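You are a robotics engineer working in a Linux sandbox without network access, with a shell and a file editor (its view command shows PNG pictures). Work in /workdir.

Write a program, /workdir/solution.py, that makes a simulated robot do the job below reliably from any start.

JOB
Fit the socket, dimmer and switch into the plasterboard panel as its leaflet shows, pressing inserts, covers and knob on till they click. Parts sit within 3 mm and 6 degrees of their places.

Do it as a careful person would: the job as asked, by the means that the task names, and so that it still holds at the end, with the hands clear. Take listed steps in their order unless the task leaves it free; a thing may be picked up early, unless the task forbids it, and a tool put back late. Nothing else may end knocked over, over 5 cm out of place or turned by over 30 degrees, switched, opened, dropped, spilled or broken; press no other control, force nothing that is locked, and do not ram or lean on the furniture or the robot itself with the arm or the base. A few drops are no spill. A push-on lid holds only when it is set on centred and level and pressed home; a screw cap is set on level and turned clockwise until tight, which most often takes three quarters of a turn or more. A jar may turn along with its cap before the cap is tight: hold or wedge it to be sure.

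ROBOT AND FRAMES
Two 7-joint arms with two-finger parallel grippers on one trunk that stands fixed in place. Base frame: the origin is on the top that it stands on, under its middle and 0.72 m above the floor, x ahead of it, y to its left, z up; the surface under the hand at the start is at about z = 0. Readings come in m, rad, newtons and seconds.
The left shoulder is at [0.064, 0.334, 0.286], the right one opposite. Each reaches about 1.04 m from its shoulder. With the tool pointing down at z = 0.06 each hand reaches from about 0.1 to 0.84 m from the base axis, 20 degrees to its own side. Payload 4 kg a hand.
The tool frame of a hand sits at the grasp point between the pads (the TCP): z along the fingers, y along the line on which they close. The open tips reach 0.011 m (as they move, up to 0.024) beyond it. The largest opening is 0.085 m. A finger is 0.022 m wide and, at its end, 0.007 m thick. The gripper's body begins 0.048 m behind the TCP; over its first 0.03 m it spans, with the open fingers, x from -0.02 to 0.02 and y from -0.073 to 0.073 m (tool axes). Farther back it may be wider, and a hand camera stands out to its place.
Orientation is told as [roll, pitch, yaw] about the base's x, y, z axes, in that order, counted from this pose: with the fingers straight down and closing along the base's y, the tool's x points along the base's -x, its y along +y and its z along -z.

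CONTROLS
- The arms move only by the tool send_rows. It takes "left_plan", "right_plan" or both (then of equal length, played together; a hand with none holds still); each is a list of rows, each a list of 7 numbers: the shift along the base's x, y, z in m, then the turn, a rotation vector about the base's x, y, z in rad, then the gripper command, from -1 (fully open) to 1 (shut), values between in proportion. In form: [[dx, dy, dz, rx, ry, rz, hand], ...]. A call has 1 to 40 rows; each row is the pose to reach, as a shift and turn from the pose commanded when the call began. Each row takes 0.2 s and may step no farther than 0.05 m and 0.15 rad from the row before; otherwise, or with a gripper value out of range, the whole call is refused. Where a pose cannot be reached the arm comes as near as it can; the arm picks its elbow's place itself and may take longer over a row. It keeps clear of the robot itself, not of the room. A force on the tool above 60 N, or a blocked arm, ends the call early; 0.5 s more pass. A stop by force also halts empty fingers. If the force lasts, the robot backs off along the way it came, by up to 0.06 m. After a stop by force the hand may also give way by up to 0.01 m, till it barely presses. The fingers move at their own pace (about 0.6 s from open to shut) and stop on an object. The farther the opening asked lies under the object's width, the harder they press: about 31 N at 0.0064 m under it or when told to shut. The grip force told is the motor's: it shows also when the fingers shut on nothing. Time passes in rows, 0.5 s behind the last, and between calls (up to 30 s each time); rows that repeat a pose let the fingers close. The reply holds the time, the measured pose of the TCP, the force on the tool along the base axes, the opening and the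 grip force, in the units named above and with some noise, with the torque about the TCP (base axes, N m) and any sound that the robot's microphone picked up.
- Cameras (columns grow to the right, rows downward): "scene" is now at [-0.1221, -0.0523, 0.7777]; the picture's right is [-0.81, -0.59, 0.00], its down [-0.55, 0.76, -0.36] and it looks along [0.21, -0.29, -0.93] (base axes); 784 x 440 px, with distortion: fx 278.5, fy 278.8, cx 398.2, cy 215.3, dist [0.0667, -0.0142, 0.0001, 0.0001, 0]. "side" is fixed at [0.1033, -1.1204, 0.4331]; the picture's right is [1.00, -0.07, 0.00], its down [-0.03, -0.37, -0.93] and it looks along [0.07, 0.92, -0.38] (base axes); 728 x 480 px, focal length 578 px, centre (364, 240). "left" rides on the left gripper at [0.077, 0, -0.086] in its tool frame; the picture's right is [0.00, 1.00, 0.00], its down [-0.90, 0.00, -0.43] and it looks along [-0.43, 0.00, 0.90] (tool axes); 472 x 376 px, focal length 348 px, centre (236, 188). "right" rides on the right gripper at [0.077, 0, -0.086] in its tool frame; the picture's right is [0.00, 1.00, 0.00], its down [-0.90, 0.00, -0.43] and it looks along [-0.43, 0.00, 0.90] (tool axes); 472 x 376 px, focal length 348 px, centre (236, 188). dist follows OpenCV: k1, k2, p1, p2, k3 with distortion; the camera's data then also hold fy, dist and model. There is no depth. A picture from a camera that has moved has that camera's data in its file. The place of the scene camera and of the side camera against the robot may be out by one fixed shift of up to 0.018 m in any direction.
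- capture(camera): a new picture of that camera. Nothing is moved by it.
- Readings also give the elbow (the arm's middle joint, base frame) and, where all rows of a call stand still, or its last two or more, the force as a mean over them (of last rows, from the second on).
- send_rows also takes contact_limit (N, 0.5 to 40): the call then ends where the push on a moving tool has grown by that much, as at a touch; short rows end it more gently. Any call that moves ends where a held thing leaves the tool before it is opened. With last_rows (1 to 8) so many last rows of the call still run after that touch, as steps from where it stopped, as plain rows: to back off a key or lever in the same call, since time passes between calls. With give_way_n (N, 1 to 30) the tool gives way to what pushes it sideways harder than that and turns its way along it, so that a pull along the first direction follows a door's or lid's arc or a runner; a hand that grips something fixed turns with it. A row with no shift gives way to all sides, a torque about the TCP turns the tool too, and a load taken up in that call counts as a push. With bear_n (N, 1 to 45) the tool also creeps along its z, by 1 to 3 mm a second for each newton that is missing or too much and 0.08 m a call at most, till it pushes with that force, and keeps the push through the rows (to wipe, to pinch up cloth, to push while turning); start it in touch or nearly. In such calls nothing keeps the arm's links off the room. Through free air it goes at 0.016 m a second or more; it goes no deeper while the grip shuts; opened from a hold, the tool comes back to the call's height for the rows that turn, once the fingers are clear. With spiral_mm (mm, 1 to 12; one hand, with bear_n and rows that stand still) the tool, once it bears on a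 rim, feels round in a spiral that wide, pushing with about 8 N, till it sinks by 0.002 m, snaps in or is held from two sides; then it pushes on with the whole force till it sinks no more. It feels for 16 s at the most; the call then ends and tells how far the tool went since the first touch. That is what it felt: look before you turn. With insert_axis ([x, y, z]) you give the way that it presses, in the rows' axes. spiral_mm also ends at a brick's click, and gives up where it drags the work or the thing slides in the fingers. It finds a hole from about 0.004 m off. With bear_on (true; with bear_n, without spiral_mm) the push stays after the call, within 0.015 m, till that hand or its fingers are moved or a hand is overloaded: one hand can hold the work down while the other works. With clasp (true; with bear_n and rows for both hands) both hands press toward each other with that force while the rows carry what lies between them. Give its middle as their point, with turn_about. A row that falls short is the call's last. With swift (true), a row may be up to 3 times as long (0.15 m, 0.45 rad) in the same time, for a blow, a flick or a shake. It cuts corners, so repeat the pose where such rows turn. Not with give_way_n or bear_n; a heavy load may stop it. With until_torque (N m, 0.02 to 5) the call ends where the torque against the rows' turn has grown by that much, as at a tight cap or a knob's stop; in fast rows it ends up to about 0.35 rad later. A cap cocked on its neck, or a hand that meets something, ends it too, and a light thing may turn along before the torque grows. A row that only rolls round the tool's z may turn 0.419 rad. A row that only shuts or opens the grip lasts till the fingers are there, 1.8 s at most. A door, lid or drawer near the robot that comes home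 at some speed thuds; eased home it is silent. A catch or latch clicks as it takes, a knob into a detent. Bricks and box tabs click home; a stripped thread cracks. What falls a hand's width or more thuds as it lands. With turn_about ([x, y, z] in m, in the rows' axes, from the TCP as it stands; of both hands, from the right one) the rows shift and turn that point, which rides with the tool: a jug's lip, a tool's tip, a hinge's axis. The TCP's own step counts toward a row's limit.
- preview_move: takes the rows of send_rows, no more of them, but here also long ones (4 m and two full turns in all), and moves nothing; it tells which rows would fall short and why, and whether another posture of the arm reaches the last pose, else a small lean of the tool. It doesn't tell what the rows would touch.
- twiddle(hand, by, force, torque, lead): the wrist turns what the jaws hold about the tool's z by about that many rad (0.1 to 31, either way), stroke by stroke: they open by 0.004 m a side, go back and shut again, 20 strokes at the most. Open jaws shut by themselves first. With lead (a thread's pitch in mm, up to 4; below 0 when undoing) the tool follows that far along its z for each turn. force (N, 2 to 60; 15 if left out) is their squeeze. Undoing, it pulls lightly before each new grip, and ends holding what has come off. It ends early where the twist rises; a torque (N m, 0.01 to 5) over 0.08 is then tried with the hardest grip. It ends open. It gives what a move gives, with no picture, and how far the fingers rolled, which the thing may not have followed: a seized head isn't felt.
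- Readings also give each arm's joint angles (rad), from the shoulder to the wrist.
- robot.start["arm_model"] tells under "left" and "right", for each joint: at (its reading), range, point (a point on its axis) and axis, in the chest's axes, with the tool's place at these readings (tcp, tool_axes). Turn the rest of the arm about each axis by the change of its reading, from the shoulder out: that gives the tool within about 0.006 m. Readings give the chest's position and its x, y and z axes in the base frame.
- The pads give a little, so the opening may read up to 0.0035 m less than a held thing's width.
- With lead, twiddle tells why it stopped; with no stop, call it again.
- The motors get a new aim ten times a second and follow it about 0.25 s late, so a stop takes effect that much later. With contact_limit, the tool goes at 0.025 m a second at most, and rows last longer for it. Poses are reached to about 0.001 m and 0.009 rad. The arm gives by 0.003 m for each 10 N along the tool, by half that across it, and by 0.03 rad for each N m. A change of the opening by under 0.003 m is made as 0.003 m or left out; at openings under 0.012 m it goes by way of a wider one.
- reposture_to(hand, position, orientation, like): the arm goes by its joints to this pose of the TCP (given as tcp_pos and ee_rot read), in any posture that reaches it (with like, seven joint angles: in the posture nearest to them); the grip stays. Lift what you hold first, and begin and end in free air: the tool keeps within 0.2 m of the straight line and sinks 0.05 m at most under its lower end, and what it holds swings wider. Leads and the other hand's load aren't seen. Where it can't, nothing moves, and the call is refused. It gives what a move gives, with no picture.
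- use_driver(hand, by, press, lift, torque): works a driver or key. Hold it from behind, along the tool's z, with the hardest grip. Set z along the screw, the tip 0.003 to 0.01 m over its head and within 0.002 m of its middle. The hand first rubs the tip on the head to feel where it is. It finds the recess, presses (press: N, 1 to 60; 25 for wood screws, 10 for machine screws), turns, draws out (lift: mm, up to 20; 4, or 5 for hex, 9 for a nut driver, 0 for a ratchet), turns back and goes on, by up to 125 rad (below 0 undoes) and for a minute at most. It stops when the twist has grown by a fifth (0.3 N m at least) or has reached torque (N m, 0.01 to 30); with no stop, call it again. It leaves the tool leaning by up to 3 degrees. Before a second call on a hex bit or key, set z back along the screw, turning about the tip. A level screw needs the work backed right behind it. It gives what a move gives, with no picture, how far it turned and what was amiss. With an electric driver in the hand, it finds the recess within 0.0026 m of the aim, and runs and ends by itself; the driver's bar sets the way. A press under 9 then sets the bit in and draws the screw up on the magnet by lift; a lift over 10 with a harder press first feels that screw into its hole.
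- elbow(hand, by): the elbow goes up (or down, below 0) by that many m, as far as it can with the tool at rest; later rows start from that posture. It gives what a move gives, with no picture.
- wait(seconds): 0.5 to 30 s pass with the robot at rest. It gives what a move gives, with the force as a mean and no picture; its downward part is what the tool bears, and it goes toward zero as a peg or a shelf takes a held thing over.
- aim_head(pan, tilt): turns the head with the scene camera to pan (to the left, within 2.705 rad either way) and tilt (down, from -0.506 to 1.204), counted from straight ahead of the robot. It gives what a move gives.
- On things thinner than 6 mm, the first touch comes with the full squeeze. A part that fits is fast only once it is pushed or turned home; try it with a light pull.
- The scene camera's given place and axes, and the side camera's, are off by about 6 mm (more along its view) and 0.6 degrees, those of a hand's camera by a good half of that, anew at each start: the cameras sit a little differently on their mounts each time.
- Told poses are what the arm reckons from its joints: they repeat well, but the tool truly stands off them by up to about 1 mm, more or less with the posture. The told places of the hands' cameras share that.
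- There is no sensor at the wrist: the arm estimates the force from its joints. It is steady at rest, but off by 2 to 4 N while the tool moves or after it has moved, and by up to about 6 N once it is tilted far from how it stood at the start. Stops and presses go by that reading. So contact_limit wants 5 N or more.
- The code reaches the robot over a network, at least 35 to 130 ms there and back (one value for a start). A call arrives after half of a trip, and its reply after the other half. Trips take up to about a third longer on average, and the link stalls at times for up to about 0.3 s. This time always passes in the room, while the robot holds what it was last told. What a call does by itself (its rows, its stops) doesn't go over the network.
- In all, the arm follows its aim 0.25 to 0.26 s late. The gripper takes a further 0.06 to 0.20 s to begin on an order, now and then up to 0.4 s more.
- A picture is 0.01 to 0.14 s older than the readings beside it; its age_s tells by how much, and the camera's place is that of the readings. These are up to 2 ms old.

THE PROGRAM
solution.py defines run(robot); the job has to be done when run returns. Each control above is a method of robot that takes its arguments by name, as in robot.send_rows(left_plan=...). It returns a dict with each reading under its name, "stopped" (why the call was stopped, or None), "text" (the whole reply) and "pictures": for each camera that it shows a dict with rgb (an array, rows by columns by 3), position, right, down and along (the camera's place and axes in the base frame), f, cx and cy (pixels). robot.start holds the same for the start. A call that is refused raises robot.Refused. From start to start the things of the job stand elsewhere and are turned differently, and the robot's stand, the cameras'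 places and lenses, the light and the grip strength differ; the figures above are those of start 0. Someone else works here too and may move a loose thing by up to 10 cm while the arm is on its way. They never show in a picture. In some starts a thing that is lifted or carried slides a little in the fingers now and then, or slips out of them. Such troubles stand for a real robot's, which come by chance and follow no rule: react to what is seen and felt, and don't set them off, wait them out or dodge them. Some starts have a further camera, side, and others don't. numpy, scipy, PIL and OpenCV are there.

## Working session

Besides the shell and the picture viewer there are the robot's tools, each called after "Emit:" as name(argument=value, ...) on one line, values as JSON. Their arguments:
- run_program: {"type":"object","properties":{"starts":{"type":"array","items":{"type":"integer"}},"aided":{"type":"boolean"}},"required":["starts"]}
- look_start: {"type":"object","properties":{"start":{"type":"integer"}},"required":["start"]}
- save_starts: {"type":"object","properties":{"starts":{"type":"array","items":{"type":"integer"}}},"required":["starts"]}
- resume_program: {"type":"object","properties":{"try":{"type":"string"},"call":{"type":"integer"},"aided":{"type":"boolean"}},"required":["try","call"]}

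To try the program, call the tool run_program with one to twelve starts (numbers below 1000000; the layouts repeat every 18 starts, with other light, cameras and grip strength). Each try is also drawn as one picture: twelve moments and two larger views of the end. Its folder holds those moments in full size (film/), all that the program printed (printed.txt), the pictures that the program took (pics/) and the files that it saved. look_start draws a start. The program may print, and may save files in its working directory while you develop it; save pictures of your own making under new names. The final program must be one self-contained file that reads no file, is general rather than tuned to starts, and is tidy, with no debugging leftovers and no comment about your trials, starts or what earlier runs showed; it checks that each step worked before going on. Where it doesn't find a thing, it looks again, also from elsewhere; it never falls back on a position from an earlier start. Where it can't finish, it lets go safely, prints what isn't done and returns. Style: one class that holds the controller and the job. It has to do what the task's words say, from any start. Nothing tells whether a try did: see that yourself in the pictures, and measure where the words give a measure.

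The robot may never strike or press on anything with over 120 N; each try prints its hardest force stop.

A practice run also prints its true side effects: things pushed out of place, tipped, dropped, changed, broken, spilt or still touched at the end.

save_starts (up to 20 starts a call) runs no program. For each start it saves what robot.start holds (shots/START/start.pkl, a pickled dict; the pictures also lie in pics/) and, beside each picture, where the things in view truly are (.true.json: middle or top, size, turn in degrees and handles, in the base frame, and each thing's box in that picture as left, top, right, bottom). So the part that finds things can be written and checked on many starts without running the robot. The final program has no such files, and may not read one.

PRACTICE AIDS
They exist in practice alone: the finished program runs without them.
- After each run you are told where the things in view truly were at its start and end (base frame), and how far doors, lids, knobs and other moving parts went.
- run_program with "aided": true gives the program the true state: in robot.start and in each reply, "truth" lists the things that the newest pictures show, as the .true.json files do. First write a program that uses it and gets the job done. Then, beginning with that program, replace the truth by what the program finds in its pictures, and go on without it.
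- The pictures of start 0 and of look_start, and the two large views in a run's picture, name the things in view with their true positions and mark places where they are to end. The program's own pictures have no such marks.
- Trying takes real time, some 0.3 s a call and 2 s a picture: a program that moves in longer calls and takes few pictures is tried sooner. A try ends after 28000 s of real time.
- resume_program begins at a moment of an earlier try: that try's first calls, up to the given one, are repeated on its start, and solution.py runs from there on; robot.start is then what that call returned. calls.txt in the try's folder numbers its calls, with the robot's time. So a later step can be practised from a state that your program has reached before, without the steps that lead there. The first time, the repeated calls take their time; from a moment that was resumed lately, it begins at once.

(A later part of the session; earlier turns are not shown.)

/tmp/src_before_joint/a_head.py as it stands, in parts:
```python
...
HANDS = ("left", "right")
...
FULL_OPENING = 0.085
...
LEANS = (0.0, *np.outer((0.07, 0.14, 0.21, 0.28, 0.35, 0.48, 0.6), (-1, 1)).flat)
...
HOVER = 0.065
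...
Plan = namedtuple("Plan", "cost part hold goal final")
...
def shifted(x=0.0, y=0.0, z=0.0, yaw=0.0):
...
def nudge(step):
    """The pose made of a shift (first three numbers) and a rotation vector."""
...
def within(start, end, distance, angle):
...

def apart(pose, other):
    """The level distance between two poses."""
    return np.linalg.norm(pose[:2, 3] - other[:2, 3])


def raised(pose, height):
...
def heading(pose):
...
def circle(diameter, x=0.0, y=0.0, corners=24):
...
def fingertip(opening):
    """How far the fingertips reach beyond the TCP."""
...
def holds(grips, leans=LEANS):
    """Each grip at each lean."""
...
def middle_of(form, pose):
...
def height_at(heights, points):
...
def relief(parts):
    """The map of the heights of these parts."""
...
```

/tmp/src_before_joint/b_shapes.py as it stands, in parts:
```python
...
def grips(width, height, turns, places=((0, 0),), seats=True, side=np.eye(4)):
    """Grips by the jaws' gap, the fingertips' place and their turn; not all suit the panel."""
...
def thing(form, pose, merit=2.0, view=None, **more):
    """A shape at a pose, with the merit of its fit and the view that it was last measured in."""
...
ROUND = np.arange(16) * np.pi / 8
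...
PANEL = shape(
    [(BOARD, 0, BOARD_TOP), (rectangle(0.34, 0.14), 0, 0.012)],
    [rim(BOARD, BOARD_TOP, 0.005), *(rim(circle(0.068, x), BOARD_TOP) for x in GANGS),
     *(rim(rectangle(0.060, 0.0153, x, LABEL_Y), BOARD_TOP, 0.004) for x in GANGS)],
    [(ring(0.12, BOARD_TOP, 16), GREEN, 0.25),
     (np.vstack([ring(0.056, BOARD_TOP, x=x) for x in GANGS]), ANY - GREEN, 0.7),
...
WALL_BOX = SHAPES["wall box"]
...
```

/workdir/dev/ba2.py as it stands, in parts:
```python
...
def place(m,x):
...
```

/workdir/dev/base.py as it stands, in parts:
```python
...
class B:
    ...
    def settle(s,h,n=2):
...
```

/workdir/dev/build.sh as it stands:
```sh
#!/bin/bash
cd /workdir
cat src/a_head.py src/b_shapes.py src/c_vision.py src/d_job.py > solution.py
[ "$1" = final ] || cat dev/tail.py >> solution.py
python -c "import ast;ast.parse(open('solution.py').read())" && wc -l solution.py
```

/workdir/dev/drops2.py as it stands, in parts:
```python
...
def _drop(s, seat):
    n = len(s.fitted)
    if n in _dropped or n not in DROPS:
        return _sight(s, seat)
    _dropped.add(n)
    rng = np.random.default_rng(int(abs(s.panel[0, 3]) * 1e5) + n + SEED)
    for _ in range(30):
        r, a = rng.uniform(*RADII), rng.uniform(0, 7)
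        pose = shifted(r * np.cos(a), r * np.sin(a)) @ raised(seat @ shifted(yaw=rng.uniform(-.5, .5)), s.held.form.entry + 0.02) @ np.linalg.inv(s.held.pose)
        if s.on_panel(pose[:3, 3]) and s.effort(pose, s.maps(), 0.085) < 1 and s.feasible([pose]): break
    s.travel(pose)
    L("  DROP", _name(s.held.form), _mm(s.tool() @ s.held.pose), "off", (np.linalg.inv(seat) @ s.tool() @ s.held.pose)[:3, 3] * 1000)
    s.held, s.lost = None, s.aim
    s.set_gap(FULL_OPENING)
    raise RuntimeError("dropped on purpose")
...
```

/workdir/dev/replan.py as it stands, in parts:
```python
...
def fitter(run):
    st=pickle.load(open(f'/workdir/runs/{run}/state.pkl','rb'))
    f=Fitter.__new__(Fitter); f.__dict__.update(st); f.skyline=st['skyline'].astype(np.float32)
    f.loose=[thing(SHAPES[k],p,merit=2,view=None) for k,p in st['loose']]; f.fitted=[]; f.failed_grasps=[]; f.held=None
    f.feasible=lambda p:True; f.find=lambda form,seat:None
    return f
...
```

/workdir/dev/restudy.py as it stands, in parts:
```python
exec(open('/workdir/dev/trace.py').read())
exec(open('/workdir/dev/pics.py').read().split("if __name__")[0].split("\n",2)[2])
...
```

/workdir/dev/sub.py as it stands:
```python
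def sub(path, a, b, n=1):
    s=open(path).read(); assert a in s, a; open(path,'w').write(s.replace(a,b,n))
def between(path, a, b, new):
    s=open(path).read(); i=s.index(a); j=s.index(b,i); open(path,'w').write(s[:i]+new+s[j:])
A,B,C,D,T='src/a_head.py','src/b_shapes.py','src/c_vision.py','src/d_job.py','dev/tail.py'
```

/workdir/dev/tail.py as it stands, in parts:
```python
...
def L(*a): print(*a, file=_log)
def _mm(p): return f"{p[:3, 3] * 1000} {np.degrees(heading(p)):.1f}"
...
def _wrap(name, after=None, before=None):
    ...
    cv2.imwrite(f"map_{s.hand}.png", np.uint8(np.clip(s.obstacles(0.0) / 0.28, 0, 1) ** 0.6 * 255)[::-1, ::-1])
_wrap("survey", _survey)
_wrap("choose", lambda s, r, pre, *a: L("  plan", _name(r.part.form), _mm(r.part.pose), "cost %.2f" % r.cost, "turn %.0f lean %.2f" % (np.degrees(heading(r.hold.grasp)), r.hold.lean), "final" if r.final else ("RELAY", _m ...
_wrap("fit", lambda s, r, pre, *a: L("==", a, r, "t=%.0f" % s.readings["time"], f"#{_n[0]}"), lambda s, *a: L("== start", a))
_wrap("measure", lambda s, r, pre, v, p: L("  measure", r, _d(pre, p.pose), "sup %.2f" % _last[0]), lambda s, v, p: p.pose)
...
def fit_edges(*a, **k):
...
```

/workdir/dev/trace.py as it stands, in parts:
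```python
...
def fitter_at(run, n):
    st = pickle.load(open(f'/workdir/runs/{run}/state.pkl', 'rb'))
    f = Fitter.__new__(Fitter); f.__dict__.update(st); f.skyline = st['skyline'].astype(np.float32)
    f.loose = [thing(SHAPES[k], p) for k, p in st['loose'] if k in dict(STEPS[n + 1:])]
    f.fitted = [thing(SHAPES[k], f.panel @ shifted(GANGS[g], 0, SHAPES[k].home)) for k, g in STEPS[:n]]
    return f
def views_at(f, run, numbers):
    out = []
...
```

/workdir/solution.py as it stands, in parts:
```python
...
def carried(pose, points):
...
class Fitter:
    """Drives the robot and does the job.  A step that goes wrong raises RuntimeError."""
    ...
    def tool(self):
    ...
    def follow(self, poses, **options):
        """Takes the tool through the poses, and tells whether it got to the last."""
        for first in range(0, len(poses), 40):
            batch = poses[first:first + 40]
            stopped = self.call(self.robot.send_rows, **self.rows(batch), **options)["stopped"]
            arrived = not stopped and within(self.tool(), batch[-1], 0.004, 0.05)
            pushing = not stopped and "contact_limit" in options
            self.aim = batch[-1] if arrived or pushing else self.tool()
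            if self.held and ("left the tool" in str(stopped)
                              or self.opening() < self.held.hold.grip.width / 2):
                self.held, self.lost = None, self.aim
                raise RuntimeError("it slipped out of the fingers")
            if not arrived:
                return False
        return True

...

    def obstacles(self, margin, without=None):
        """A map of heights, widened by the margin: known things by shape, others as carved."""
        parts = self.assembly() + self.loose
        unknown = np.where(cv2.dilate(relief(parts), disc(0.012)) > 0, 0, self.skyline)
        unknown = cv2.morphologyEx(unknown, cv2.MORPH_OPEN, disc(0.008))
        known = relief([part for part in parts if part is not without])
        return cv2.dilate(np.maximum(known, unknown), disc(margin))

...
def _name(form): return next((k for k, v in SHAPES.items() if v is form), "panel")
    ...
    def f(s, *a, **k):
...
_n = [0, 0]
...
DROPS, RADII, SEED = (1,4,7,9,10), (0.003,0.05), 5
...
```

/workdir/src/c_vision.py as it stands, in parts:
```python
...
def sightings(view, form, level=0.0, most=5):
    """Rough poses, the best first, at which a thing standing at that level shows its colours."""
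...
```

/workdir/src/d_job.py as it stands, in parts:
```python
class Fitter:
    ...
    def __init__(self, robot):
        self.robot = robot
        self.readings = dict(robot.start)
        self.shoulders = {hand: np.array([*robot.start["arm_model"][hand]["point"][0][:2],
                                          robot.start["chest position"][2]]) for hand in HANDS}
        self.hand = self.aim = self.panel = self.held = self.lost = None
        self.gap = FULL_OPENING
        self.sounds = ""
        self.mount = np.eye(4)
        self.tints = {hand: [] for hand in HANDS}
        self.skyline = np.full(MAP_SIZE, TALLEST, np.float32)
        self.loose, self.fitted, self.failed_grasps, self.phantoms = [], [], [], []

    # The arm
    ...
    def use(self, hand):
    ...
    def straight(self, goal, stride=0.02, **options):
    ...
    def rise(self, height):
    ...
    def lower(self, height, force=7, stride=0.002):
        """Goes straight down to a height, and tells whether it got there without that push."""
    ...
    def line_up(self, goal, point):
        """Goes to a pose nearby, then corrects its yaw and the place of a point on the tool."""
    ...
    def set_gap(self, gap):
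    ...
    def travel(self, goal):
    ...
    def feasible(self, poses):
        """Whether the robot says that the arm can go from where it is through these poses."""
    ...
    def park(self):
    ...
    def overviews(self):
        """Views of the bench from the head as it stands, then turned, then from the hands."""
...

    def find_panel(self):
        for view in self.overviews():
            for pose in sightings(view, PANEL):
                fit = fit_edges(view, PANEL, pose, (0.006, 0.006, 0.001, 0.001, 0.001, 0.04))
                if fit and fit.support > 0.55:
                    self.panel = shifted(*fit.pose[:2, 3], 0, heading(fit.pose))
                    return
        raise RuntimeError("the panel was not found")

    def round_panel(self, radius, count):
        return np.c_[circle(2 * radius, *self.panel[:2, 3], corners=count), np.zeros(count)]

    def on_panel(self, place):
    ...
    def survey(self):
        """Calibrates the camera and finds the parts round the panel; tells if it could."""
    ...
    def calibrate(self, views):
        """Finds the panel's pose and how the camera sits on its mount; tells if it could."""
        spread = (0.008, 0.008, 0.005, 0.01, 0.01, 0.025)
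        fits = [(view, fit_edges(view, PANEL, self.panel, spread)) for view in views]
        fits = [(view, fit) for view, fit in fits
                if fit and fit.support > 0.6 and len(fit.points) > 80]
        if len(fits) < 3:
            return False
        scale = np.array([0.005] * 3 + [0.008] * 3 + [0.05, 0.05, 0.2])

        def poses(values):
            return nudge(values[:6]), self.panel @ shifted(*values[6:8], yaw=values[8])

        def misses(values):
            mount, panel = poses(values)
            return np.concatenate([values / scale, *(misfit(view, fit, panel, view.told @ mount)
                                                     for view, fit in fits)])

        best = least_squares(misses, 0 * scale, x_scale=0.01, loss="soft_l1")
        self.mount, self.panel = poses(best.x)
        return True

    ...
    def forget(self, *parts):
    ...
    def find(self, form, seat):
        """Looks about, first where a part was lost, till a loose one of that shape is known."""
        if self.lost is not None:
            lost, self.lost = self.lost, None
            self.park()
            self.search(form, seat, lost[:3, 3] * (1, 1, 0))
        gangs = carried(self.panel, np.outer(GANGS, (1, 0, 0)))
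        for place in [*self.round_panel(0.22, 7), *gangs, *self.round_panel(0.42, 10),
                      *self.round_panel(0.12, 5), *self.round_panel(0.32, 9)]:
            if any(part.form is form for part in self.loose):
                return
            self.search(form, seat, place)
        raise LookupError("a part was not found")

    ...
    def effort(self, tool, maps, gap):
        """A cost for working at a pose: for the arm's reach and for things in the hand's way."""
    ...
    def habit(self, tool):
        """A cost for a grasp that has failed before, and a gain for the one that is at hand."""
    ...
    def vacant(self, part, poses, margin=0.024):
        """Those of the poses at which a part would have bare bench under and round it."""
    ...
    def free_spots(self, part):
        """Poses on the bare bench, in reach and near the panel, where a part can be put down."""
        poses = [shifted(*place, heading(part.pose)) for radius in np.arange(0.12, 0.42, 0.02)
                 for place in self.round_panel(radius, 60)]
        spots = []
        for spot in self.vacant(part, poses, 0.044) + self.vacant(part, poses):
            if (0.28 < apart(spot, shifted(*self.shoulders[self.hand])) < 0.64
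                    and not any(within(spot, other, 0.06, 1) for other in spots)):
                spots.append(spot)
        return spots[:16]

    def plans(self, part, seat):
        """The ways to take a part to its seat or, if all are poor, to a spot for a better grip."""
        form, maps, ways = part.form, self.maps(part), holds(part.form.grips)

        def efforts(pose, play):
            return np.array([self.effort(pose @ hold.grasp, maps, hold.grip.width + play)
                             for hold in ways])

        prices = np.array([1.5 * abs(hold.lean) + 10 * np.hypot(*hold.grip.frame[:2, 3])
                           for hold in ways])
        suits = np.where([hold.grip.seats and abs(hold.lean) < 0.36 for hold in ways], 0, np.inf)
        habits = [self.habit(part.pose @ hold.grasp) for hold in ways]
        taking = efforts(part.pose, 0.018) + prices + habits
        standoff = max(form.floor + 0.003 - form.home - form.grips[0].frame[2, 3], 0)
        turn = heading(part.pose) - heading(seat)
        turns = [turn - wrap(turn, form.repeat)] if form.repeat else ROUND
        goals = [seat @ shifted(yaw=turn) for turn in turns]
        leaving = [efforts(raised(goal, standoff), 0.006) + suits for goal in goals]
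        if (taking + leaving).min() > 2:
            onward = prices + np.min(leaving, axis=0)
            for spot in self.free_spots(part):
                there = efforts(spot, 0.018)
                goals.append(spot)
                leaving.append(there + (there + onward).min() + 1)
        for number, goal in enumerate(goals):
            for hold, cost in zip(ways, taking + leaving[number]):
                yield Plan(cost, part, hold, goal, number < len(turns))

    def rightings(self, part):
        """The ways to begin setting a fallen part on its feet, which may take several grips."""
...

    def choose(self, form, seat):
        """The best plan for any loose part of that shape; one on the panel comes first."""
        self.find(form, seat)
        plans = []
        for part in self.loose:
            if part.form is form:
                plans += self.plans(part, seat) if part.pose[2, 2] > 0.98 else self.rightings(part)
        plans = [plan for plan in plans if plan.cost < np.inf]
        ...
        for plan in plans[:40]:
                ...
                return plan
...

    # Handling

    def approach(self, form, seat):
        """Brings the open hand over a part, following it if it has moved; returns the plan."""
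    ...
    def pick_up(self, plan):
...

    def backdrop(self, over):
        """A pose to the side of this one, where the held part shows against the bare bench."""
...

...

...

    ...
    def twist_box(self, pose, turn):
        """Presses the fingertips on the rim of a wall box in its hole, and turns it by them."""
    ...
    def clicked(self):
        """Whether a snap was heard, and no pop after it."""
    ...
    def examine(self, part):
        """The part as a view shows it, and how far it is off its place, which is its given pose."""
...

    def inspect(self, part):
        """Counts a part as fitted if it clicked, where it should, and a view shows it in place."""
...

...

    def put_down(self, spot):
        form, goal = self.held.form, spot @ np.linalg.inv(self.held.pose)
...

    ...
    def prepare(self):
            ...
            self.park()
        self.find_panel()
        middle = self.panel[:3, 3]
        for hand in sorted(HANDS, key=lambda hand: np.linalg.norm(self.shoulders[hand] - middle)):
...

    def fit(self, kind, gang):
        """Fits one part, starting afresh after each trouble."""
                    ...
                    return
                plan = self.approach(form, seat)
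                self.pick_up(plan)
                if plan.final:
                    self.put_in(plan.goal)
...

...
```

```bash
cd /workdir; cat > /tmp/e.py <<'EOF'
exec(open('dev/sub.py').read())
between(D,"    def find_panel(self):","    def round_panel",'''    def locate_panel(self, view):
        """Takes a rough pose for the panel from a view, and tells whether the view shows it."""
        for pose in sightings(view, PANEL):
            fit = fit_edges(view, PANEL, pose, (0.006, 0.006, 0.001, 0.001, 0.001, 0.04))
            if fit and fit.support > 0.55:
                self.panel = shifted(*fit.pose[:2, 3], 0, heading(fit.pose))
                return True
        return False

''')
between(D,"        spread = (0.008, 0.008, 0.005, 0.01, 0.01, 0.025)","        if len(fits) < 3:",'''        def good_fits(panel):
            spread = (0.006, 0.006, 0.005, 0.01, 0.01, 0.025)
            fits = [(view, fit_edges(view, PANEL, panel, spread)) for view in views]
            return panel, [(view, fit) for view, fit in fits
                           if fit and fit.support > 0.6 and len(fit.points) > 80]

        guesses = [pose for view in views for pose in sightings(view, PANEL, most=1)]
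        rough, fits = max(map(good_fits, [self.panel, *guesses]),
                          key=lambda found: sum(len(fit.points) for _, fit in found[1]))
''')
sub(D,"return nudge(values[:6]), self.panel @ shifted(","return nudge(values[:6]), rough @ shifted(")
between(D,"        self.find_panel()\n","    def fit(self, kind",'''        for _ in filter(self.locate_panel, self.overviews()):
            for hand in sorted(HANDS, key=lambda hand: apart(self.shoulders[hand], self.panel)):
                self.use(hand)
                if self.survey():
                    return
                self.park()
        raise LookupError("the panel was not found")

''')
sub(D,'''        self.shoulders = {hand: np.array([*robot.start["arm_model"][hand]["point"][0][:2],
                                          robot.start["chest position"][2]]) for hand in HANDS}
''','''        self.shoulders = {hand: np.array([*robot.start["arm_model"][hand]["point"][0][:2],
                                          robot.start["chest position"][2]]) for hand in HANDS}
''')
sub(A,'''def apart(pose, other):
    """The level distance between two poses."""
    return np.linalg.norm(pose[:2, 3] - other[:2, 3])
''','''def apart(point, pose):
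    """The level distance between a point and a pose."""
    return np.linalg.norm(point[:2] - pose[:2, 3])
''')
sub(D,"apart(spot, shifted(*self.shoulders[self.hand]))","apart(self.shoulders[self.hand], spot)")
EOF
python /tmp/e.py; grep -n "def calibrate" -A 30 src/d_job.py; sed -n "/== start ('socket cover'/,/== ('socket cover'/p" runs/054_start145/log.txt | grep -v "travel\|unwind\|  measure True" | cut -c1-190 | sed 's/the force on the tool changed by as much/T/' | head -50
```

```text
286:    def calibrate(self, views):
287-        """Finds the panel's pose and how the camera sits on its mount; tells if it could."""
288-        def good_fits(panel):
289-            spread = (0.006, 0.006, 0.005, 0.01, 0.01, 0.025)
290-            fits = [(view, fit_edges(view, PANEL, panel, spread)) for view in views]
291-            return panel, [(view, fit) for view, fit in fits
292-                           if fit and fit.support > 0.6 and len(fit.points) > 80]
293-
294-        guesses = [pose for view in views for pose in sightings(view, PANEL, most=1)]
295-        rough, fits = max(map(good_fits, [self.panel, *guesses]),
296-                          key=lambda found: sum(len(fit.points) for _, fit in found[1]))
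297-        if len(fits) < 3:
298-            return False
299-        scale = np.array([0.005] * 3 + [0.008] * 3 + [0.05, 0.05, 0.2])
300-
301-        def poses(values):
302-            return nudge(values[:6]), rough @ shifted(*values[6:8], yaw=values[8])
303-
304-        def misses(values):
305-            mount, panel = poses(values)
306-            return np.concatenate([values / scale, *(misfit(view, fit, panel, view.told @ mount)
307-                                                     for view, fit in fits)])
308-
309-        best = least_squares(misses, 0 * scale, x_scale=0.01, loss="soft_l1")
310-        self.mount, self.panel = poses(best.x)
311-        return True
312-
313-    def take_stock(self, view):
314-        """Brings the map and the list of loose parts up to date with a view."""
315-        carve(self.skyline, view)
316-        for part in self.loose:
== start ('socket cover', 0)
  plan socket cover [137.9   1.2   0. ] 58.3 cost 0.10 turn 180 lean 0.00 final
  plan socket cover [137.7   1.   -0.2] 58.2 cost -0.20 turn 180 lean 0.00 final
  DROP socket cover [ 292.8 -208.4   90.7] 100.7 off [  0.3 -32.9  31.7]
  RECOVER #329 pic 70  w 0.0852 [ 292.7 -208.3  116.6] -79.3 sup 0.84 ['socket cover: dropped on purpose']
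  SEARCH socket cover [ 292.4 -208.5   73. ] #333-346 [('[ 357.9 -171.9   27.3] -117.7', 'tilt 1.57')] merits [(281, 1.6), (273, 1.6), (265, 1.6)]
  plan socket cover [ 357.9 -171.9   27.3] -117.7 cost 9.47 turn 90 lean 0.92 ('RELAY', '[483.2  27.7   0. ] 152.3')
  plan socket cover [ 357.6 -172.4   27.3] -28.7 cost 9.19 turn 90 lean 0.92 ('RELAY', '[483.2  27.7   0. ] 151.3')
   #356 t=693 {'contact_limit': 8} z=56.0 tip=37.5 F [2.6, 7.4, 1.5] w 0.0735 T 
   #357 t=694 {'contact_limit': 8} z=55.8 tip=37.3 F [1.1, 4.7, 0.6] w 0.0735 T 
  RECOVER #357 pic 76  w 0.0735 [ 373.5 -137.5   55.8] -114.2 sup 0.91 ['socket cover: something is in the way']
  plan socket cover [ 357.8 -172.1   27.5] -23.8 cost 10.23 turn 90 lean 1.38 ('RELAY', '[232.7 -21.1  27.4] 111.2')
  plan socket cover [ 357.5 -172.    27. ] 143.0 cost 9.95 turn 90 lean 1.38 ('RELAY', '[232.7 -21.1  27.4] 98.0')
   #365 t=731 {'contact_limit': 8} z=72.3 tip=55.5 F [0.3, 1.5, 2.6] w 0.0732 T 
   #366 t=732 {'contact_limit': 8} z=71.9 tip=55.1 F [0.7, 1.4, 3.6] w 0.0732 T 
  RECOVER #366 pic 77  w 0.0732 [ 366.9 -150.9   71.9] -113.2 sup 0.84 ['socket cover: something is in the way']
  plan socket cover [ 357.5 -172.    27. ] 143.0 cost 10.30 turn 90 lean -1.38 ('RELAY', '[ 420.5 -458.1   27.4] 53.0')
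  plan socket cover [ 357.4 -171.9   26.2] 114.4 cost 10.05 turn 90 lean -1.38 ('RELAY', '[232.7 -21.1  27.4] 114.4')
   #374 t=764 {'contact_limit': 8} z=72.7 tip=55.9 F [0.2, 1.3, 2.0] w 0.0732 T 
   #375 t=765 {'contact_limit': 8} z=72.6 tip=55.9 F [-0.2, 0.4, 4.5] w 0.0735 T 
  RECOVER #375 pic 78  w 0.0735 [ 352.5 -180.9   72.6] -113.9 sup 0.96 ['socket cover: something is in the way']
  plan socket cover [ 357.4 -171.9   26.2] 114.4 cost 10.55 turn -90 lean 1.38 ('RELAY', '[ 474.  -517.5   27.4] -155.6')
  plan socket cover [ 358.1 -171.7   26.8] -30.6 cost 10.21 turn -90 lean 1.38 ('RELAY', '[ 471.5 -571.    27.4] -75.6')
   #383 t=796 {'contact_limit': 8} z=72.6 tip=55.9 F [-0.3, 1.6, 2.8] w 0.0735 T 
   #384 t=798 {'contact_limit': 8} z=72.5 tip=55.8 F [0.0, 0.9, 4.1] w 0.0735 T 
  RECOVER #384 pic 79  w 0.0735 [ 355.1 -178.9   72.5] 66.0 sup 0.91 ['socket cover: something is in the way']
  plan socket cover [ 358.1 -171.7   26.8] -30.6 cost 10.64 turn -90 lean -1.38 ('RELAY', '[483.2  27.7  27.4] -30.6')
  plan socket cover [ 358.2 -171.9   26.3] -135.9 cost 10.33 turn -90 lean -1.38 ('RELAY', '[483.2  27.7  27.4] -45.9')
   #392 t=829 {'contact_limit': 8} z=70.4 tip=53.6 F [1.0, 2.2, 2.8] w 0.0732 T 
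   #393 t=831 {'contact_limit': 8} z=69.6 tip=52.9 F [1.4, 2.7, 2.1] w 0.0735 T 
  RECOVER #393 pic 80  w 0.0735 [ 367.9 -148.4   69.6] 66.2 sup 0.82 ['socket cover: something is in the way']
  plan socket cover [ 358.2 -171.9   26.3] -135.9 cost 11.53 turn 90 lean 0.92 ('RELAY', '[ 483.2 -587.1    0. ] 89.1')
  plan socket cover [ 357.8 -172.5   27.3] 22.8 cost 11.19 turn 90 lean 0.92 ('RELAY', '[449.9  49.4   0. ] 112.8')
   #401 t=865 {'contact_limit': 8} z=57.7 tip=39.2 F [1.2, 3.9, 1.7] w 0.0735 T 
   #407 t=871 {'contact_limit': 8} z=55.5 tip=37.0 F [2.2, 3.1, 2.7] w 0.0735 T 
   #408 t=872 {'contact_limit': 8} z=55.0 tip=36.5 F [0.2, 4.0, 1.2] w 0.0735 T 
  RECOVER #408 pic 82  w 0.0735 [ 373.3 -137.4   55. ] -114.3 sup 0.88 ['socket cover: something is in the way']
  plan socket cover [ 357.6 -172.4   27.3] -18.8 cost 12.24 turn 90 lean 1.38 ('RELAY', '[232.7 -21.1  27.4] 116.2')
  plan socket cover [ 357.7 -172.2   26.8] 133.9 cost 11.97 turn 90 lean 1.38 ('RELAY', '[232.7 -21.1  27.4] 88.9')
   #416 t=905 {'contact_limit': 8} z=72.4 tip=55.7 F [0.0, -0.2, 4.0] w 0.0735 T 
   #417 t=906 {'contact_limit': 8} z=71.8 tip=55.1 F [-1.3, 3.3, 4.4] w 0.0735 T 
  RECOVER #417 pic 83  w 0.0735 [ 366.9 -150.2   71.8] -113.2 sup 0.94 ['socket cover: something is in the way']
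  plan socket cover [ 357.7 -172.2   26.8] 133.9 cost 12.32 turn 90 lean -1.38 ('RELAY', '[ 420.5 -458.1   27.4] 43.9')
  plan socket cover [ 357.7 -172.2   25.6] 160.3 cost 12.09 turn 90 lean -1.38 ('RELAY', '[232.7 -21.1  27.4] 115.3')
   #425 t=938 {'contact_limit': 8} z=72.9 tip=56.0 F [0.3, 1.5, 2.7] w 0.0732 T 
   #426 t=939 {'contact_limit': 8} z=72.8 tip=56.1 F [0.2, 2.7, 3.5] w 0.0735 T 
  RECOVER #426 pic 84  w 0.0735 [ 353.4 -180.    72.8] -113.7 sup 0.95 ['socket cover: something is in the way']
  plan socket cover [ 357.7 -172.2   25.6] 160.3 cost 12.57 turn -90 lean 1.38 ('RELAY', '[ 471.5 -571.    27.4] -154.7')
  plan socket cover [ 358.1 -171.8   26.8] -32.2 cost 12.20 turn -90 lean 1.38 ('RELAY', '[ 471.5 -571.    27.4] -77.2')
   #434 t=971 {'contact_limit': 8} z=72.2 tip=55.6 F [0.8, 2.8, 2.1] w 0.0735 T 
```

```bash
cd /workdir; cat > /tmp/e.py <<'EOF'
exec(open('dev/sub.py').read())
# boxes that may have been turned
sub(D,'''        self.loose, self.fitted, self.failed_grasps, self.phantoms = [], [], [], []
''','''        self.loose, self.fitted, self.unchecked = [], [], []
        self.failed_grasps, self.phantoms = [], []
''')
sub(D,'''            lost, self.lost = self.lost, None
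            self.park()
''','''            lost, self.lost = self.lost, None
            self.unchecked = [part for part in self.fitted
                              if height_at(relief(self.fitted), part.pose[:3, 3]) < 0.06]
            self.park()
''')
sub(D,"        if (taking + leaving).min() > 2:","        if self.unchecked or (taking + leaving).min() > 2:")
between(D,"    def choose(self, form, seat):","    # Handling",'''    def shoves(self, part):
        """The ways to drag a part that is hemmed in into the open, under the shut fingers."""
        maps, middle = self.maps(part), middle_of(part.form, part.pose)[:3, 3]
        level = np.linalg.inv(part.pose) @ shifted(*middle)
        steps = np.vstack([circle(0.12, corners=16), circle(0.2, corners=16)])
        for margin, price in ((0.044, 6), (0.024, 6.5)):
            for goal in self.vacant(part, [shifted(*step) @ part.pose for step in steps], margin):
                if middle[2] < 0.04 and self.vacant(part, [(part.pose + goal) / 2], 0.0):
                    for hold in holds(grips(0.0, 0.0, ROUND, side=level), [0.0]):
                        tools = [pose @ hold.grasp for pose in (part.pose, goal)]
                        cost = sum(self.effort(tool, maps, 0.0) for tool in tools)
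                        cost += price + self.habit(tools[0]) + 3 * apart(middle, goal)
                        yield Plan(cost, part, hold, goal, False)

    def choose(self, form, seat):
        """The best plan for any loose part of that shape; one on the panel comes first."""
        self.find(form, seat)
        plans = []
        for part in self.loose:
            if part.form is form:
                ways = self.plans(part, seat) if part.pose[2, 2] > 0.98 else self.rightings(part)
                ways = [plan for plan in ways if not (plan.final and self.unchecked)]
                if all(plan.cost > 6 for plan in ways):
                    ways += self.shoves(part)
                plans += [plan for plan in ways if plan.cost < np.inf]
        plans.sort(key=lambda plan: plan.cost - 10 * (middle_of(form, plan.part.pose)[2, 3] > 0.04))
        for plan in plans[:40]:
            if self.feasible([plan.part.pose @ plan.hold.grasp, plan.goal @ plan.hold.grasp]):
                return plan
        raise RuntimeError("it is out of reach")

''')
sub(D,'''    def backdrop(self, over):''','''    def shove(self, plan):
        self.failed_grasps.append(plan.part.pose @ plan.hold.grasp)
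        self.set_gap(0.0)
        self.line_up(raised(self.failed_grasps[-1], HOVER), shifted(z=fingertip(0.0)))
        if not self.lower(fingertip(0.0) + 0.004):
            self.rise(-0.002)
        self.straight(plan.goal @ np.linalg.inv(plan.part.pose) @ self.aim, 0.004, contact_limit=15)
        self.rise(HOVER)
        self.forget(plan.part)
        self.lost = plan.goal

    def backdrop(self, over):''')
between(D,"    def inspect(self, part):","    def put_down(self",'''    def settle(self, part):
        """The part as it is seen, and whether that is in place; a wall box is turned till it is."""
        form = part.form
        for twists in itertools.count():
            seen, (x, y, z, _, _, turn) = self.examine(part)
            home = np.hypot(x, y) < 0.003 and z < min(form.inside, 0.003) and abs(turn) < form.play
            if home or form is not WALL_BOX or twists == 3:
                return seen, home
            self.twist_box(seen.pose, -turn)

    def inspect(self, part):
        """Counts a part as fitted if it clicked, where it should, and a view shows it in place."""
        seen, home = self.settle(part)
        if not home or part.form.clicks and not self.clicked():
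            self.loose.append(seen)
            raise RuntimeError("it is not home")
        self.fitted.append(part)

    def visit_box(self, seat):
        maps = self.maps()
        tools = [raised(seat @ hold.grasp, 0.014) for hold in holds(WALL_BOX.grips, LEANS[:7])]
        self.gap = FULL_OPENING
        self.travel(raised(min(tools, key=lambda tool: self.effort(tool, maps, 0.06)), 0.043))

    def check_boxes(self):
        """Once nothing lies on the panel, sees to open boxes that a falling part may have hit."""
        while self.unchecked and not any(self.on_panel(part.pose[:3, 3]) for part in self.loose):
            box = self.unchecked.pop()
            self.visit_box(box.pose)
            self.settle(box)

    def adopt_box(self, seat):
        """Sees to a wall box that has fallen into this hole by itself; tells if there is one."""
        sunk = [part for part in self.loose
                if part.form is WALL_BOX and within(part.pose, seat, 0.012, 4)]
        if sunk:
            self.visit_box(seat)
            self.forget(*sunk)
            self.inspect(thing(WALL_BOX, seat))
        return bool(sunk)

''')
sub(D,'''                plan = self.approach(form, seat)
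                self.pick_up(plan)
''','''                self.check_boxes()
                plan = self.approach(form, seat)
                if not plan.hold.grip.width:
                    self.shove(plan)
                    continue
                self.pick_up(plan)
''')
sub(T,'''_wrap("survey", _survey)''','''_wrap("survey", _survey)
_wrap("shove", lambda s, r, pre, p: L("  SHOVE", _mm(p.part.pose), "to", _mm(p.goal)))
_wrap("visit_box", lambda s, r, pre, p: L("  VISIT", _mm(p)))''')
EOF
python /tmp/e.py; awk 'length>100{print FILENAME": "FNR}' src/*.py; grep -n "def approach" -A 18 src/d_job.py
```

```text
599:    def approach(self, form, seat):
600-        """Brings the open hand over a part, following it if it has moved; returns the plan."""
601-        view = None
602-        for _ in range(7):
603-            plan = self.choose(form, seat)
604-            hover = backed(plan.part.pose @ plan.hold.grasp, HOVER)
605-            if view and plan.part.view is view and within(self.aim, hover, 0.012, 0.2):
606-                return plan
607-            self.gap = FULL_OPENING
608-            self.failed_grasps.append(plan.part.pose @ plan.hold.grasp)
609-            self.travel(hover)
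610-            self.failed_grasps.pop()
611-            view = self.look()
612-            self.take_stock(view)
613-            if any(part is plan.part for part in self.loose):
614-                self.measure(view, plan.part)
615-        raise RuntimeError("it was not where it had been seen")
616-
617-    def close_on(self, part, hold):
```

```bash
cd /workdir; cat > /tmp/e.py <<'EOF'
exec(open('dev/sub.py').read())
sub(D,'''            self.unchecked = [part for part in self.fitted
                              if height_at(relief(self.fitted), part.pose[:3, 3]) < 0.06]
''','')
sub(D,'''                self.held, self.lost = None, self.aim
''','''                self.held, self.lost, self.unchecked = None, self.aim, self.open_boxes()
''')
sub(D,'''    def obstacles(self, margin''','''    def open_boxes(self):
        """The fitted wall boxes that have no insert yet."""
        heights = relief(self.fitted)
        return [part for part in self.fitted if height_at(heights, part.pose[:3, 3]) < 0.06]

    def obstacles(self, margin''')
for f in('dev/drops.py','dev/drops2.py'):
    sub(f,"s.held, s.lost = None, s.aim","s.held, s.lost, s.unchecked = None, s.aim, s.open_boxes()")
for f in('dev/trace.py',):
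    sub(f,"    return f\n","    f.unchecked=[]; f.phantoms=[]; f.failed_grasps=[]; f.held=None\n    return f\n")
sub('dev/replan.py',"f.fitted=[];","f.fitted=[]; f.unchecked=[];")
EOF
python /tmp/e.py; awk 'length>100{print FILENAME": "FNR}' src/*.py
cat > dev/drops3.py <<'EOF'

_sight = Fitter.sight
_dropped = set()
def _drop(s, seat):
    n = len(s.fitted)
    if n in _dropped or n not in DROPS:
        return _sight(s, seat)
    _dropped.add(n)
    rng = np.random.default_rng(int(abs(s.panel[0, 3]) * 1e5) + n + SEED)
    half = np.ptp(s.held.form.edges[:, 1]) / 2
    for _ in range(60):
        place = s.panel @ shifted(rng.uniform(-.12, .12), rng.choice([-1, 1]) * (0.07 + half * rng.uniform(0.75, 1.1)), 0.06, rng.uniform(0, 7))
        pose = place @ np.linalg.inv(s.held.pose)
        if height_at(s.obstacles(0.0), carried(s.panel, carried(np.linalg.inv(s.panel), place[:3, 3]) * (1, 1.3, 0))) < 0.005 and s.effort(pose, s.maps(), 0.085) < 1 and s.feasible([pose]): break
    s.travel(pose)
    L("  DROP", _name(s.held.form), _mm(s.tool() @ s.held.pose))
    s.held, s.lost, s.unchecked = None, s.aim, s.open_boxes()
    s.set_gap(FULL_OPENING)
    raise RuntimeError("dropped on purpose")
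Fitter.sight = _drop
_search = Fitter.search
def _budget(s, *a):
    if _n[0] > 1200: raise LookupError("budget of this test is used up")
    return _search(s, *a)
Fitter.search = _budget
EOF
dev/build.sh; echo 'DROPS, SEED = (1,4,7,9,10), 5' >> solution.py; cat dev/drops3.py >> solution.py
```

```text
1784 solution.py
```

Emit:
run_program(starts=[149,150,151,152,153,154])

```text
start 149: the program ran to its end; ended at 1900 s after 907 calls; force stops 0; side effects: none; picture: runs/055_start149/film.png
truly, at the start (base frame, m): wall box middle [0.137, -0.076, 0.024], turned -67.0 degrees; wall box middle [0.286, -0.037, 0.024], turned -103.0 degrees; wall box middle [0.475, -0.162, 0.024], turned -83.0 degrees; triple frame middle [0.372, -0.255, 0.006], turned -91.0 degrees; socket insert middle [0.443, -0.448, 0.02], turned -94.0 degrees; dimmer insert middle [0.2, -0.519, 0.028], turned -102.0 degrees; switch insert middle [0.316, -0.475, 0.02], turned -75.0 degrees; socket cover middle [0.156, 0.09, 0.007], turned -56.0 degrees; dimmer cover middle [0.245, -0.615, 0.007], turned -56.0 degrees; switch rocker middle [0.383, 0.005, 0.007], turned -95.0 degrees; dimmer knob middle [0.385, -0.595, 0.008], turned -96.0 degrees; worn stator middle [0.34, 0.155, 0.05], turned -90.0 degrees; wing nut middle [0.43, 0.17, 0.012], turned -120.0 degrees; panel leaflet middle [0.654, -0.256, 0.133], turned -87.0 degrees; new stator middle [0.24, 0.16, 0.05], turned -90.0 degrees; wing nut middle [0.43, 0.245, 0.012], turned -70.0 degrees
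truly, at the end (base frame, m): wall box middle [0.26, -0.209, 0.034], turned -90.0 degrees; wall box middle [0.26, -0.352, 0.034], turned -90.0 degrees; triple frame middle [0.26, -0.28, 0.062], turned -90.0 degrees; socket insert middle [0.26, -0.209, 0.05], turned -90.0 degrees; dimmer insert middle [0.26, -0.28, 0.057], turned -1.0 degrees; switch insert middle [0.26, -0.351, 0.05], turned -90.0 degrees; socket cover middle [0.26, -0.209, 0.066], turned 180.0 degrees; dimmer cover middle [0.26, -0.28, 0.066], turned -90.0 degrees; switch rocker middle [0.26, -0.351, 0.066], turned -90.0 degrees; dimmer knob middle [0.26, -0.28, 0.082], turned -145.0 degrees; scrap tray middle [0.275, 0.545, 0.018], turned -90.0 degrees; outlet flange middle [0.405, 0.375, 0.027], turned -87.0 degrees; pump leaflet middle [0.649, 0.335, 0.133], turned -90.0 degrees; wing nut middle [0.43, 0.245, 0.012], turned -70.0 degrees
wall box: dropped on purpose
dimmer insert: dropped on purpose
socket cover: dropped on purpose
switch rocker: dropped on purpose
knob: dropped on purpose

start 150: the program ran to its end; ended at 1475 s after 712 calls; force stops 0; side effects: none; picture: runs/055_start150/film.png
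truly, at the start (base frame, m): wall box middle [0.102, -0.103, 0.024], turned -100.0 degrees; wall box middle [0.241, -0.052, 0.024], turned -104.0 degrees; wall box middle [0.465, -0.032, 0.024], turned -129.0 degrees; triple frame middle [0.425, -0.243, 0.006], turned -86.0 degrees; socket insert middle [0.404, -0.492, 0.02], turned -108.0 degrees; dimmer insert middle [0.127, -0.524, 0.028], turned -120.0 degrees; switch insert middle [0.283, -0.513, 0.02], turned -113.0 degrees; socket cover middle [0.118, 0.009, 0.007], turned -104.0 degrees; dimmer cover middle [0.293, -0.646, 0.007], turned -98.0 degrees; switch rocker middle [0.367, 0.049, 0.007], turned -80.0 degrees; dimmer knob middle [0.412, -0.617, 0.008], turned -86.0 degrees; panel leaflet middle [0.614, -0.32, 0.133], turned -96.0 degrees; worn stator middle [0.34, 0.155, 0.05], turned -90.0 degrees; wing nut middle [0.43, 0.17, 0.012], turned -120.0 degrees; new stator middle [0.24, 0.16, 0.05], turned -90.0 degrees
truly, at the end (base frame, m): wall box middle [0.26, -0.28, 0.034], turned -88.0 degrees; wall box middle [0.26, -0.209, 0.034], turned -89.0 degrees; wall box middle [0.261, -0.351, 0.034], turned -93.0 degrees; triple frame middle [0.26, -0.28, 0.062], turned -90.0 degrees; socket insert middle [0.26, -0.209, 0.05], turned -90.0 degrees; dimmer insert middle [0.26, -0.28, 0.057], turned -90.0 degrees; switch insert middle [0.26, -0.351, 0.05], turned -90.0 degrees; socket cover middle [0.26, -0.209, 0.066], turned -180.0 degrees; dimmer cover middle [0.26, -0.28, 0.066], turned -90.0 degrees; switch rocker middle [0.26, -0.351, 0.066], turned -90.0 degrees; dimmer knob middle [0.26, -0.28, 0.082], turned 7.0 degrees; scrap tray middle [0.275, 0.545, 0.018], turned -90.0 degrees;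 outlet flange middle [0.405, 0.375, 0.027], turned -87.0 degrees; panel leaflet middle [0.614, -0.32, 0.133], turned -96.0 degrees; pump leaflet middle [0.649, 0.335, 0.133], turned -90.0 degrees; wing nut middle [0.43, 0.245, 0.012], turned -70.0 degrees
wall box: dropped on purpose
dimmer insert: dropped on purpose
socket cover: dropped on purpose
switch rocker: dropped on purpose
knob: dropped on purpose

start 151: the program ran to its end; ended at 1139 s after 512 calls; force stops 0; side effects: none; picture: runs/055_start151/film.png
truly, at the start (base frame, m): wall box middle [0.218, -0.06, 0.024], turned -80.0 degrees; wall box middle [0.329, -0.056, 0.024], turned -81.0 degrees; wall box middle [0.436, -0.042, 0.024], turned -116.0 degrees; triple frame middle [0.421, -0.286, 0.006], turned -86.0 degrees; socket insert middle [0.383, -0.48, 0.02], turned -88.0 degrees; dimmer insert middle [0.115, -0.528, 0.028], turned -59.0 degrees; switch insert middle [0.259, -0.483, 0.02], turned -81.0 degrees; socket cover middle [0.151, 0.04, 0.007], turned -116.0 degrees; dimmer cover middle [0.25, -0.601, 0.007], turned -63.0 degrees; switch rocker middle [0.317, 0.07, 0.007], turned -55.0 degrees; dimmer knob middle [0.335, -0.657, 0.008], turned -100.0 degrees; panel leaflet middle [0.606, -0.246, 0.133], turned -93.0 degrees; worn stator middle [0.34, 0.155, 0.05], turned -90.0 degrees; wing nut middle [0.43, 0.17, 0.012], turned -120.0 degrees; wing nut middle [0.43, 0.245, 0.012], turned -70.0 degrees; new stator middle [0.24, 0.16, 0.05], turned -90.0 degrees
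truly, at the end (base frame, m): wall box middle [0.26, -0.209, 0.034], turned -88.0 degrees; wall box middle [0.26, -0.279, 0.034], turned -89.0 degrees; wall box middle [0.26, -0.351, 0.034], turned -89.0 degrees; triple frame middle [0.437, -0.285, 0.006], turned -87.0 degrees; socket insert middle [0.26, -0.209, 0.05], turned -89.0 degrees; dimmer insert middle [0.364, -0.272, 0.036], turned 43.0 degrees; switch insert middle [0.259, -0.483, 0.02], turned -81.0 degrees; socket cover middle [0.151, 0.04, 0.007], turned -116.0 degrees; dimmer cover middle [0.25, -0.601, 0.007], turned -63.0 degrees; switch rocker middle [0.317, 0.07, 0.007], turned -55.0 degrees; dimmer knob middle [0.335, -0.657, 0.008], turned -100.0 degrees; scrap tray middle [0.275, 0.545, 0.018], turned -90.0 degrees; outlet flange middle [0.405, 0.375, 0.027], turned -87.0 degrees; pump leaflet middle [0.649, 0.335, 0.133], turned -90.0 degrees; wing nut middle [0.43, 0.245, 0.012], turned -70.0 degrees; panel leaflet middle [0.606, -0.246, 0.133], turned -93.0 degrees
wall box: dropped on purpose
dimmer insert: dropped on purpose
dimmer insert: something is in the way
dimmer insert: something is in the way
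dimmer insert: something is in the way
dimmer insert: something is in the way
dimmer insert: something is in the way
dimmer insert: something is in the way
dimmer insert: something is in the way
dimmer insert: something is in the way
dimmer insert: something is in the way
dimmer insert: something is in the way
dimmer insert: something is in the way
dimmer insert: something is in the way
dimmer insert: something is in the way
dimmer insert: something is in the way
dimmer insert: something is in the way
dimmer insert: something is in the way
dimmer insert: something is in the way
dimmer insert: something is in the way
dimmer insert: given up
Not fitted: dimmer insert, switch insert, frame, socket cover, dimmer cover, switch rocker, knob

start 152: the program ran to its end; ended at 1726 s after 879 calls; force stops 0; side effects: none; picture: runs/055_start152/film.png
truly, at the start (base frame, m): wall box middle [0.128, -0.122, 0.024], turned -89.0 degrees; wall box middle [0.335, -0.038, 0.024], turned -105.0 degrees; wall box middle [0.485, -0.095, 0.024], turned -90.0 degrees; triple frame middle [0.44, -0.271, 0.006], turned -126.0 degrees; socket insert middle [0.439, -0.564, 0.02], turned -83.0 degrees; dimmer insert middle [0.088, -0.439, 0.028], turned -72.0 degrees; switch insert middle [0.329, -0.493, 0.02], turned -111.0 degrees; socket cover middle [0.33, 0.066, 0.007], turned -120.0 degrees; dimmer cover middle [0.119, -0.633, 0.007], turned -70.0 degrees; switch rocker middle [0.241, -0.031, 0.007], turned -91.0 degrees; dimmer knob middle [0.359, -0.583, 0.008], turned -120.0 degrees; panel leaflet middle [0.658, -0.312, 0.133], turned -91.0 degrees; worn stator middle [0.34, 0.155, 0.05], turned -90.0 degrees; wing nut middle [0.43, 0.17,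 0.012], turned -120.0 degrees; new stator middle [0.24, 0.16, 0.05], turned -90.0 degrees
truly, at the end (base frame, m): wall box middle [0.26, -0.351, 0.034], turned -92.0 degrees; wall box middle [0.26, -0.28, 0.034], turned -89.0 degrees; wall box middle [0.26, -0.208, 0.034], turned -91.0 degrees; triple frame middle [0.26, -0.28, 0.062], turned -90.0 degrees; socket insert middle [0.26, -0.209, 0.05], turned -90.0 degrees; dimmer insert middle [0.26, -0.28, 0.057], turned 90.0 degrees; switch insert middle [0.26, -0.351, 0.05], turned -90.0 degrees; socket cover middle [0.26, -0.209, 0.066], turned 90.0 degrees; dimmer cover middle [0.26, -0.28, 0.066], turned -90.0 degrees; switch rocker middle [0.26, -0.351, 0.066], turned 90.0 degrees; dimmer knob middle [0.26, -0.28, 0.082], turned -31.0 degrees; scrap tray middle [0.275, 0.545, 0.018], turned -90.0 degrees; outlet flange middle [0.405, 0.375, 0.027], turned -87.0 degrees; pump leaflet middle [0.649, 0.335, 0.133], turned -90.0 degrees; wing nut middle [0.43, 0.245, 0.012], turned -70.0 degrees; panel leaflet middle [0.658, -0.312, 0.133], turned -91.0 degrees
wall box: dropped on purpose
dimmer insert: dropped on purpose
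switch insert: it was not between the fingers
socket cover: dropped on purpose
socket cover: it is not home
socket cover: it is not home
switch rocker: dropped on purpose
knob: dropped on purpose

start 153: the program ran to its end; ended at 1466 s after 719 calls; force stops 0; side effects: none; picture: runs/055_start153/film.png
truly, at the start (base frame, m): wall box middle [0.149, -0.064, 0.024], turned -121.0 degrees; wall box middle [0.277, -0.059, 0.024], turned -111.0 degrees; wall box middle [0.413, -0.004, 0.024], turned -113.0 degrees; triple frame middle [0.436, -0.275, 0.006], turned -106.0 degrees; socket insert middle [0.516, -0.481, 0.02], turned -106.0 degrees; dimmer insert middle [0.148, -0.511, 0.028], turned -119.0 degrees; switch insert middle [0.315, -0.532, 0.02], turned -101.0 degrees; socket cover middle [0.113, 0.061, 0.007], turned -119.0 degrees; dimmer cover middle [0.168, -0.633, 0.007], turned -102.0 degrees; switch rocker middle [0.31, 0.039, 0.007], turned -98.0 degrees; dimmer knob middle [0.371, -0.652, 0.008], turned -104.0 degrees; panel leaflet middle [0.629, -0.173, 0.133], turned -89.0 degrees; worn stator middle [0.34, 0.155, 0.05], turned -90.0 degrees; wing nut middle [0.43, 0.17, 0.012], turned -120.0 degrees; new stator middle [0.24, 0.16, 0.05], turned -90.0 degrees
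truly, at the end (base frame, m): wall box middle [0.26, -0.208, 0.034], turned -90.0 degrees; wall box middle [0.26, -0.351, 0.034], turned -89.0 degrees; triple frame middle [0.26, -0.28, 0.062], turned -90.0 degrees; socket insert middle [0.26, -0.209, 0.05], turned -90.0 degrees; dimmer insert middle [0.26, -0.28, 0.057], turned -180.0 degrees; switch insert middle [0.26, -0.351, 0.05], turned -90.0 degrees; socket cover middle [0.26, -0.209, 0.066], turned -91.0 degrees; dimmer cover middle [0.26, -0.28, 0.066], turned -90.0 degrees; switch rocker middle [0.26, -0.351, 0.066], turned 90.0 degrees; dimmer knob middle [0.26, -0.28, 0.082], turned 83.0 degrees; scrap tray middle [0.275, 0.545, 0.018], turned -90.0 degrees; outlet flange middle [0.405, 0.375, 0.027], turned -87.0 degrees; pump leaflet middle [0.649, 0.335, 0.133], turned -90.0 degrees; wing nut middle [0.43, 0.245, 0.012], turned -70.0 degrees
wall box: dropped on purpose
dimmer insert: dropped on purpose
dimmer insert: it was not seen in the fingers
socket cover: it was not between the fingers
socket cover: dropped on purpose
switch rocker: dropped on purpose
knob: dropped on purpose

start 154: the program ran to its end; ended at 1562 s after 567 calls; force stops 0; side effects: none; picture: runs/055_start154/film.png
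truly, at the start (base frame, m): wall box middle [0.122, -0.024, 0.024], turned -74.0 degrees; wall box middle [0.247, -0.057, 0.024], turned -79.0 degrees; wall box middle [0.405, -0.066, 0.024], turned -58.0 degrees; triple frame middle [0.406, -0.356, 0.006], turned -81.0 degrees; socket insert middle [0.458, -0.546, 0.02], turned -100.0 degrees; dimmer insert middle [0.144, -0.468, 0.028], turned -67.0 degrees; switch insert middle [0.246, -0.526, 0.02], turned -94.0 degrees; socket cover middle [0.224, 0.072, 0.007], turned -108.0 degrees; dimmer cover middle [0.32, -0.649, 0.007], turned -95.0 degrees; switch rocker middle [0.361, 0.033, 0.007], turned -75.0 degrees; dimmer knob middle [0.366, -0.534, 0.008], turned -121.0 degrees; panel leaflet middle [0.596, -0.15, 0.133], turned -85.0 degrees; worn stator middle [0.34, 0.155, 0.05], turned -90.0 degrees; wing nut middle [0.43, 0.17, 0.012], turned -120.0 degrees; new stator middle [0.24, 0.16, 0.05], turned -90.0 degrees
truly, at the end (base frame, m): wall box middle [0.26, -0.352, 0.034], turned -178.0 degrees; wall box middle [0.26, -0.209, 0.034], turned -90.0 degrees; wall box middle [0.261, -0.28, 0.034], turned -91.0 degrees; triple frame middle [0.406, -0.356, 0.006], turned -81.0 degrees; socket insert middle [0.26, -0.209, 0.05], turned -89.0 degrees; dimmer insert middle [0.368, -0.177, 0.03], turned 120.0 degrees; switch insert middle [0.246, -0.526, 0.02], turned -94.0 degrees; socket cover middle [0.224, 0.072, 0.007], turned -108.0 degrees; dimmer cover middle [0.32, -0.649, 0.007], turned -95.0 degrees; switch rocker middle [0.361, 0.033, 0.007], turned -75.0 degrees; dimmer knob middle [0.366, -0.534, 0.008], turned -121.0 degrees; scrap tray middle [0.275, 0.545, 0.018], turned -90.0 degrees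; outlet flange middle [0.405, 0.375, 0.027], turned -87.0 degrees; pump leaflet middle [0.649, 0.335, 0.133], turned -90.0 degrees; wing nut middle [0.43, 0.245, 0.012], turned -70.0 degrees
wall box: dropped on purpose
dimmer insert: dropped on purpose
a part was not found
Not fitted: dimmer insert, switch insert, frame, socket cover, dimmer cover, switch rocker, knob
```

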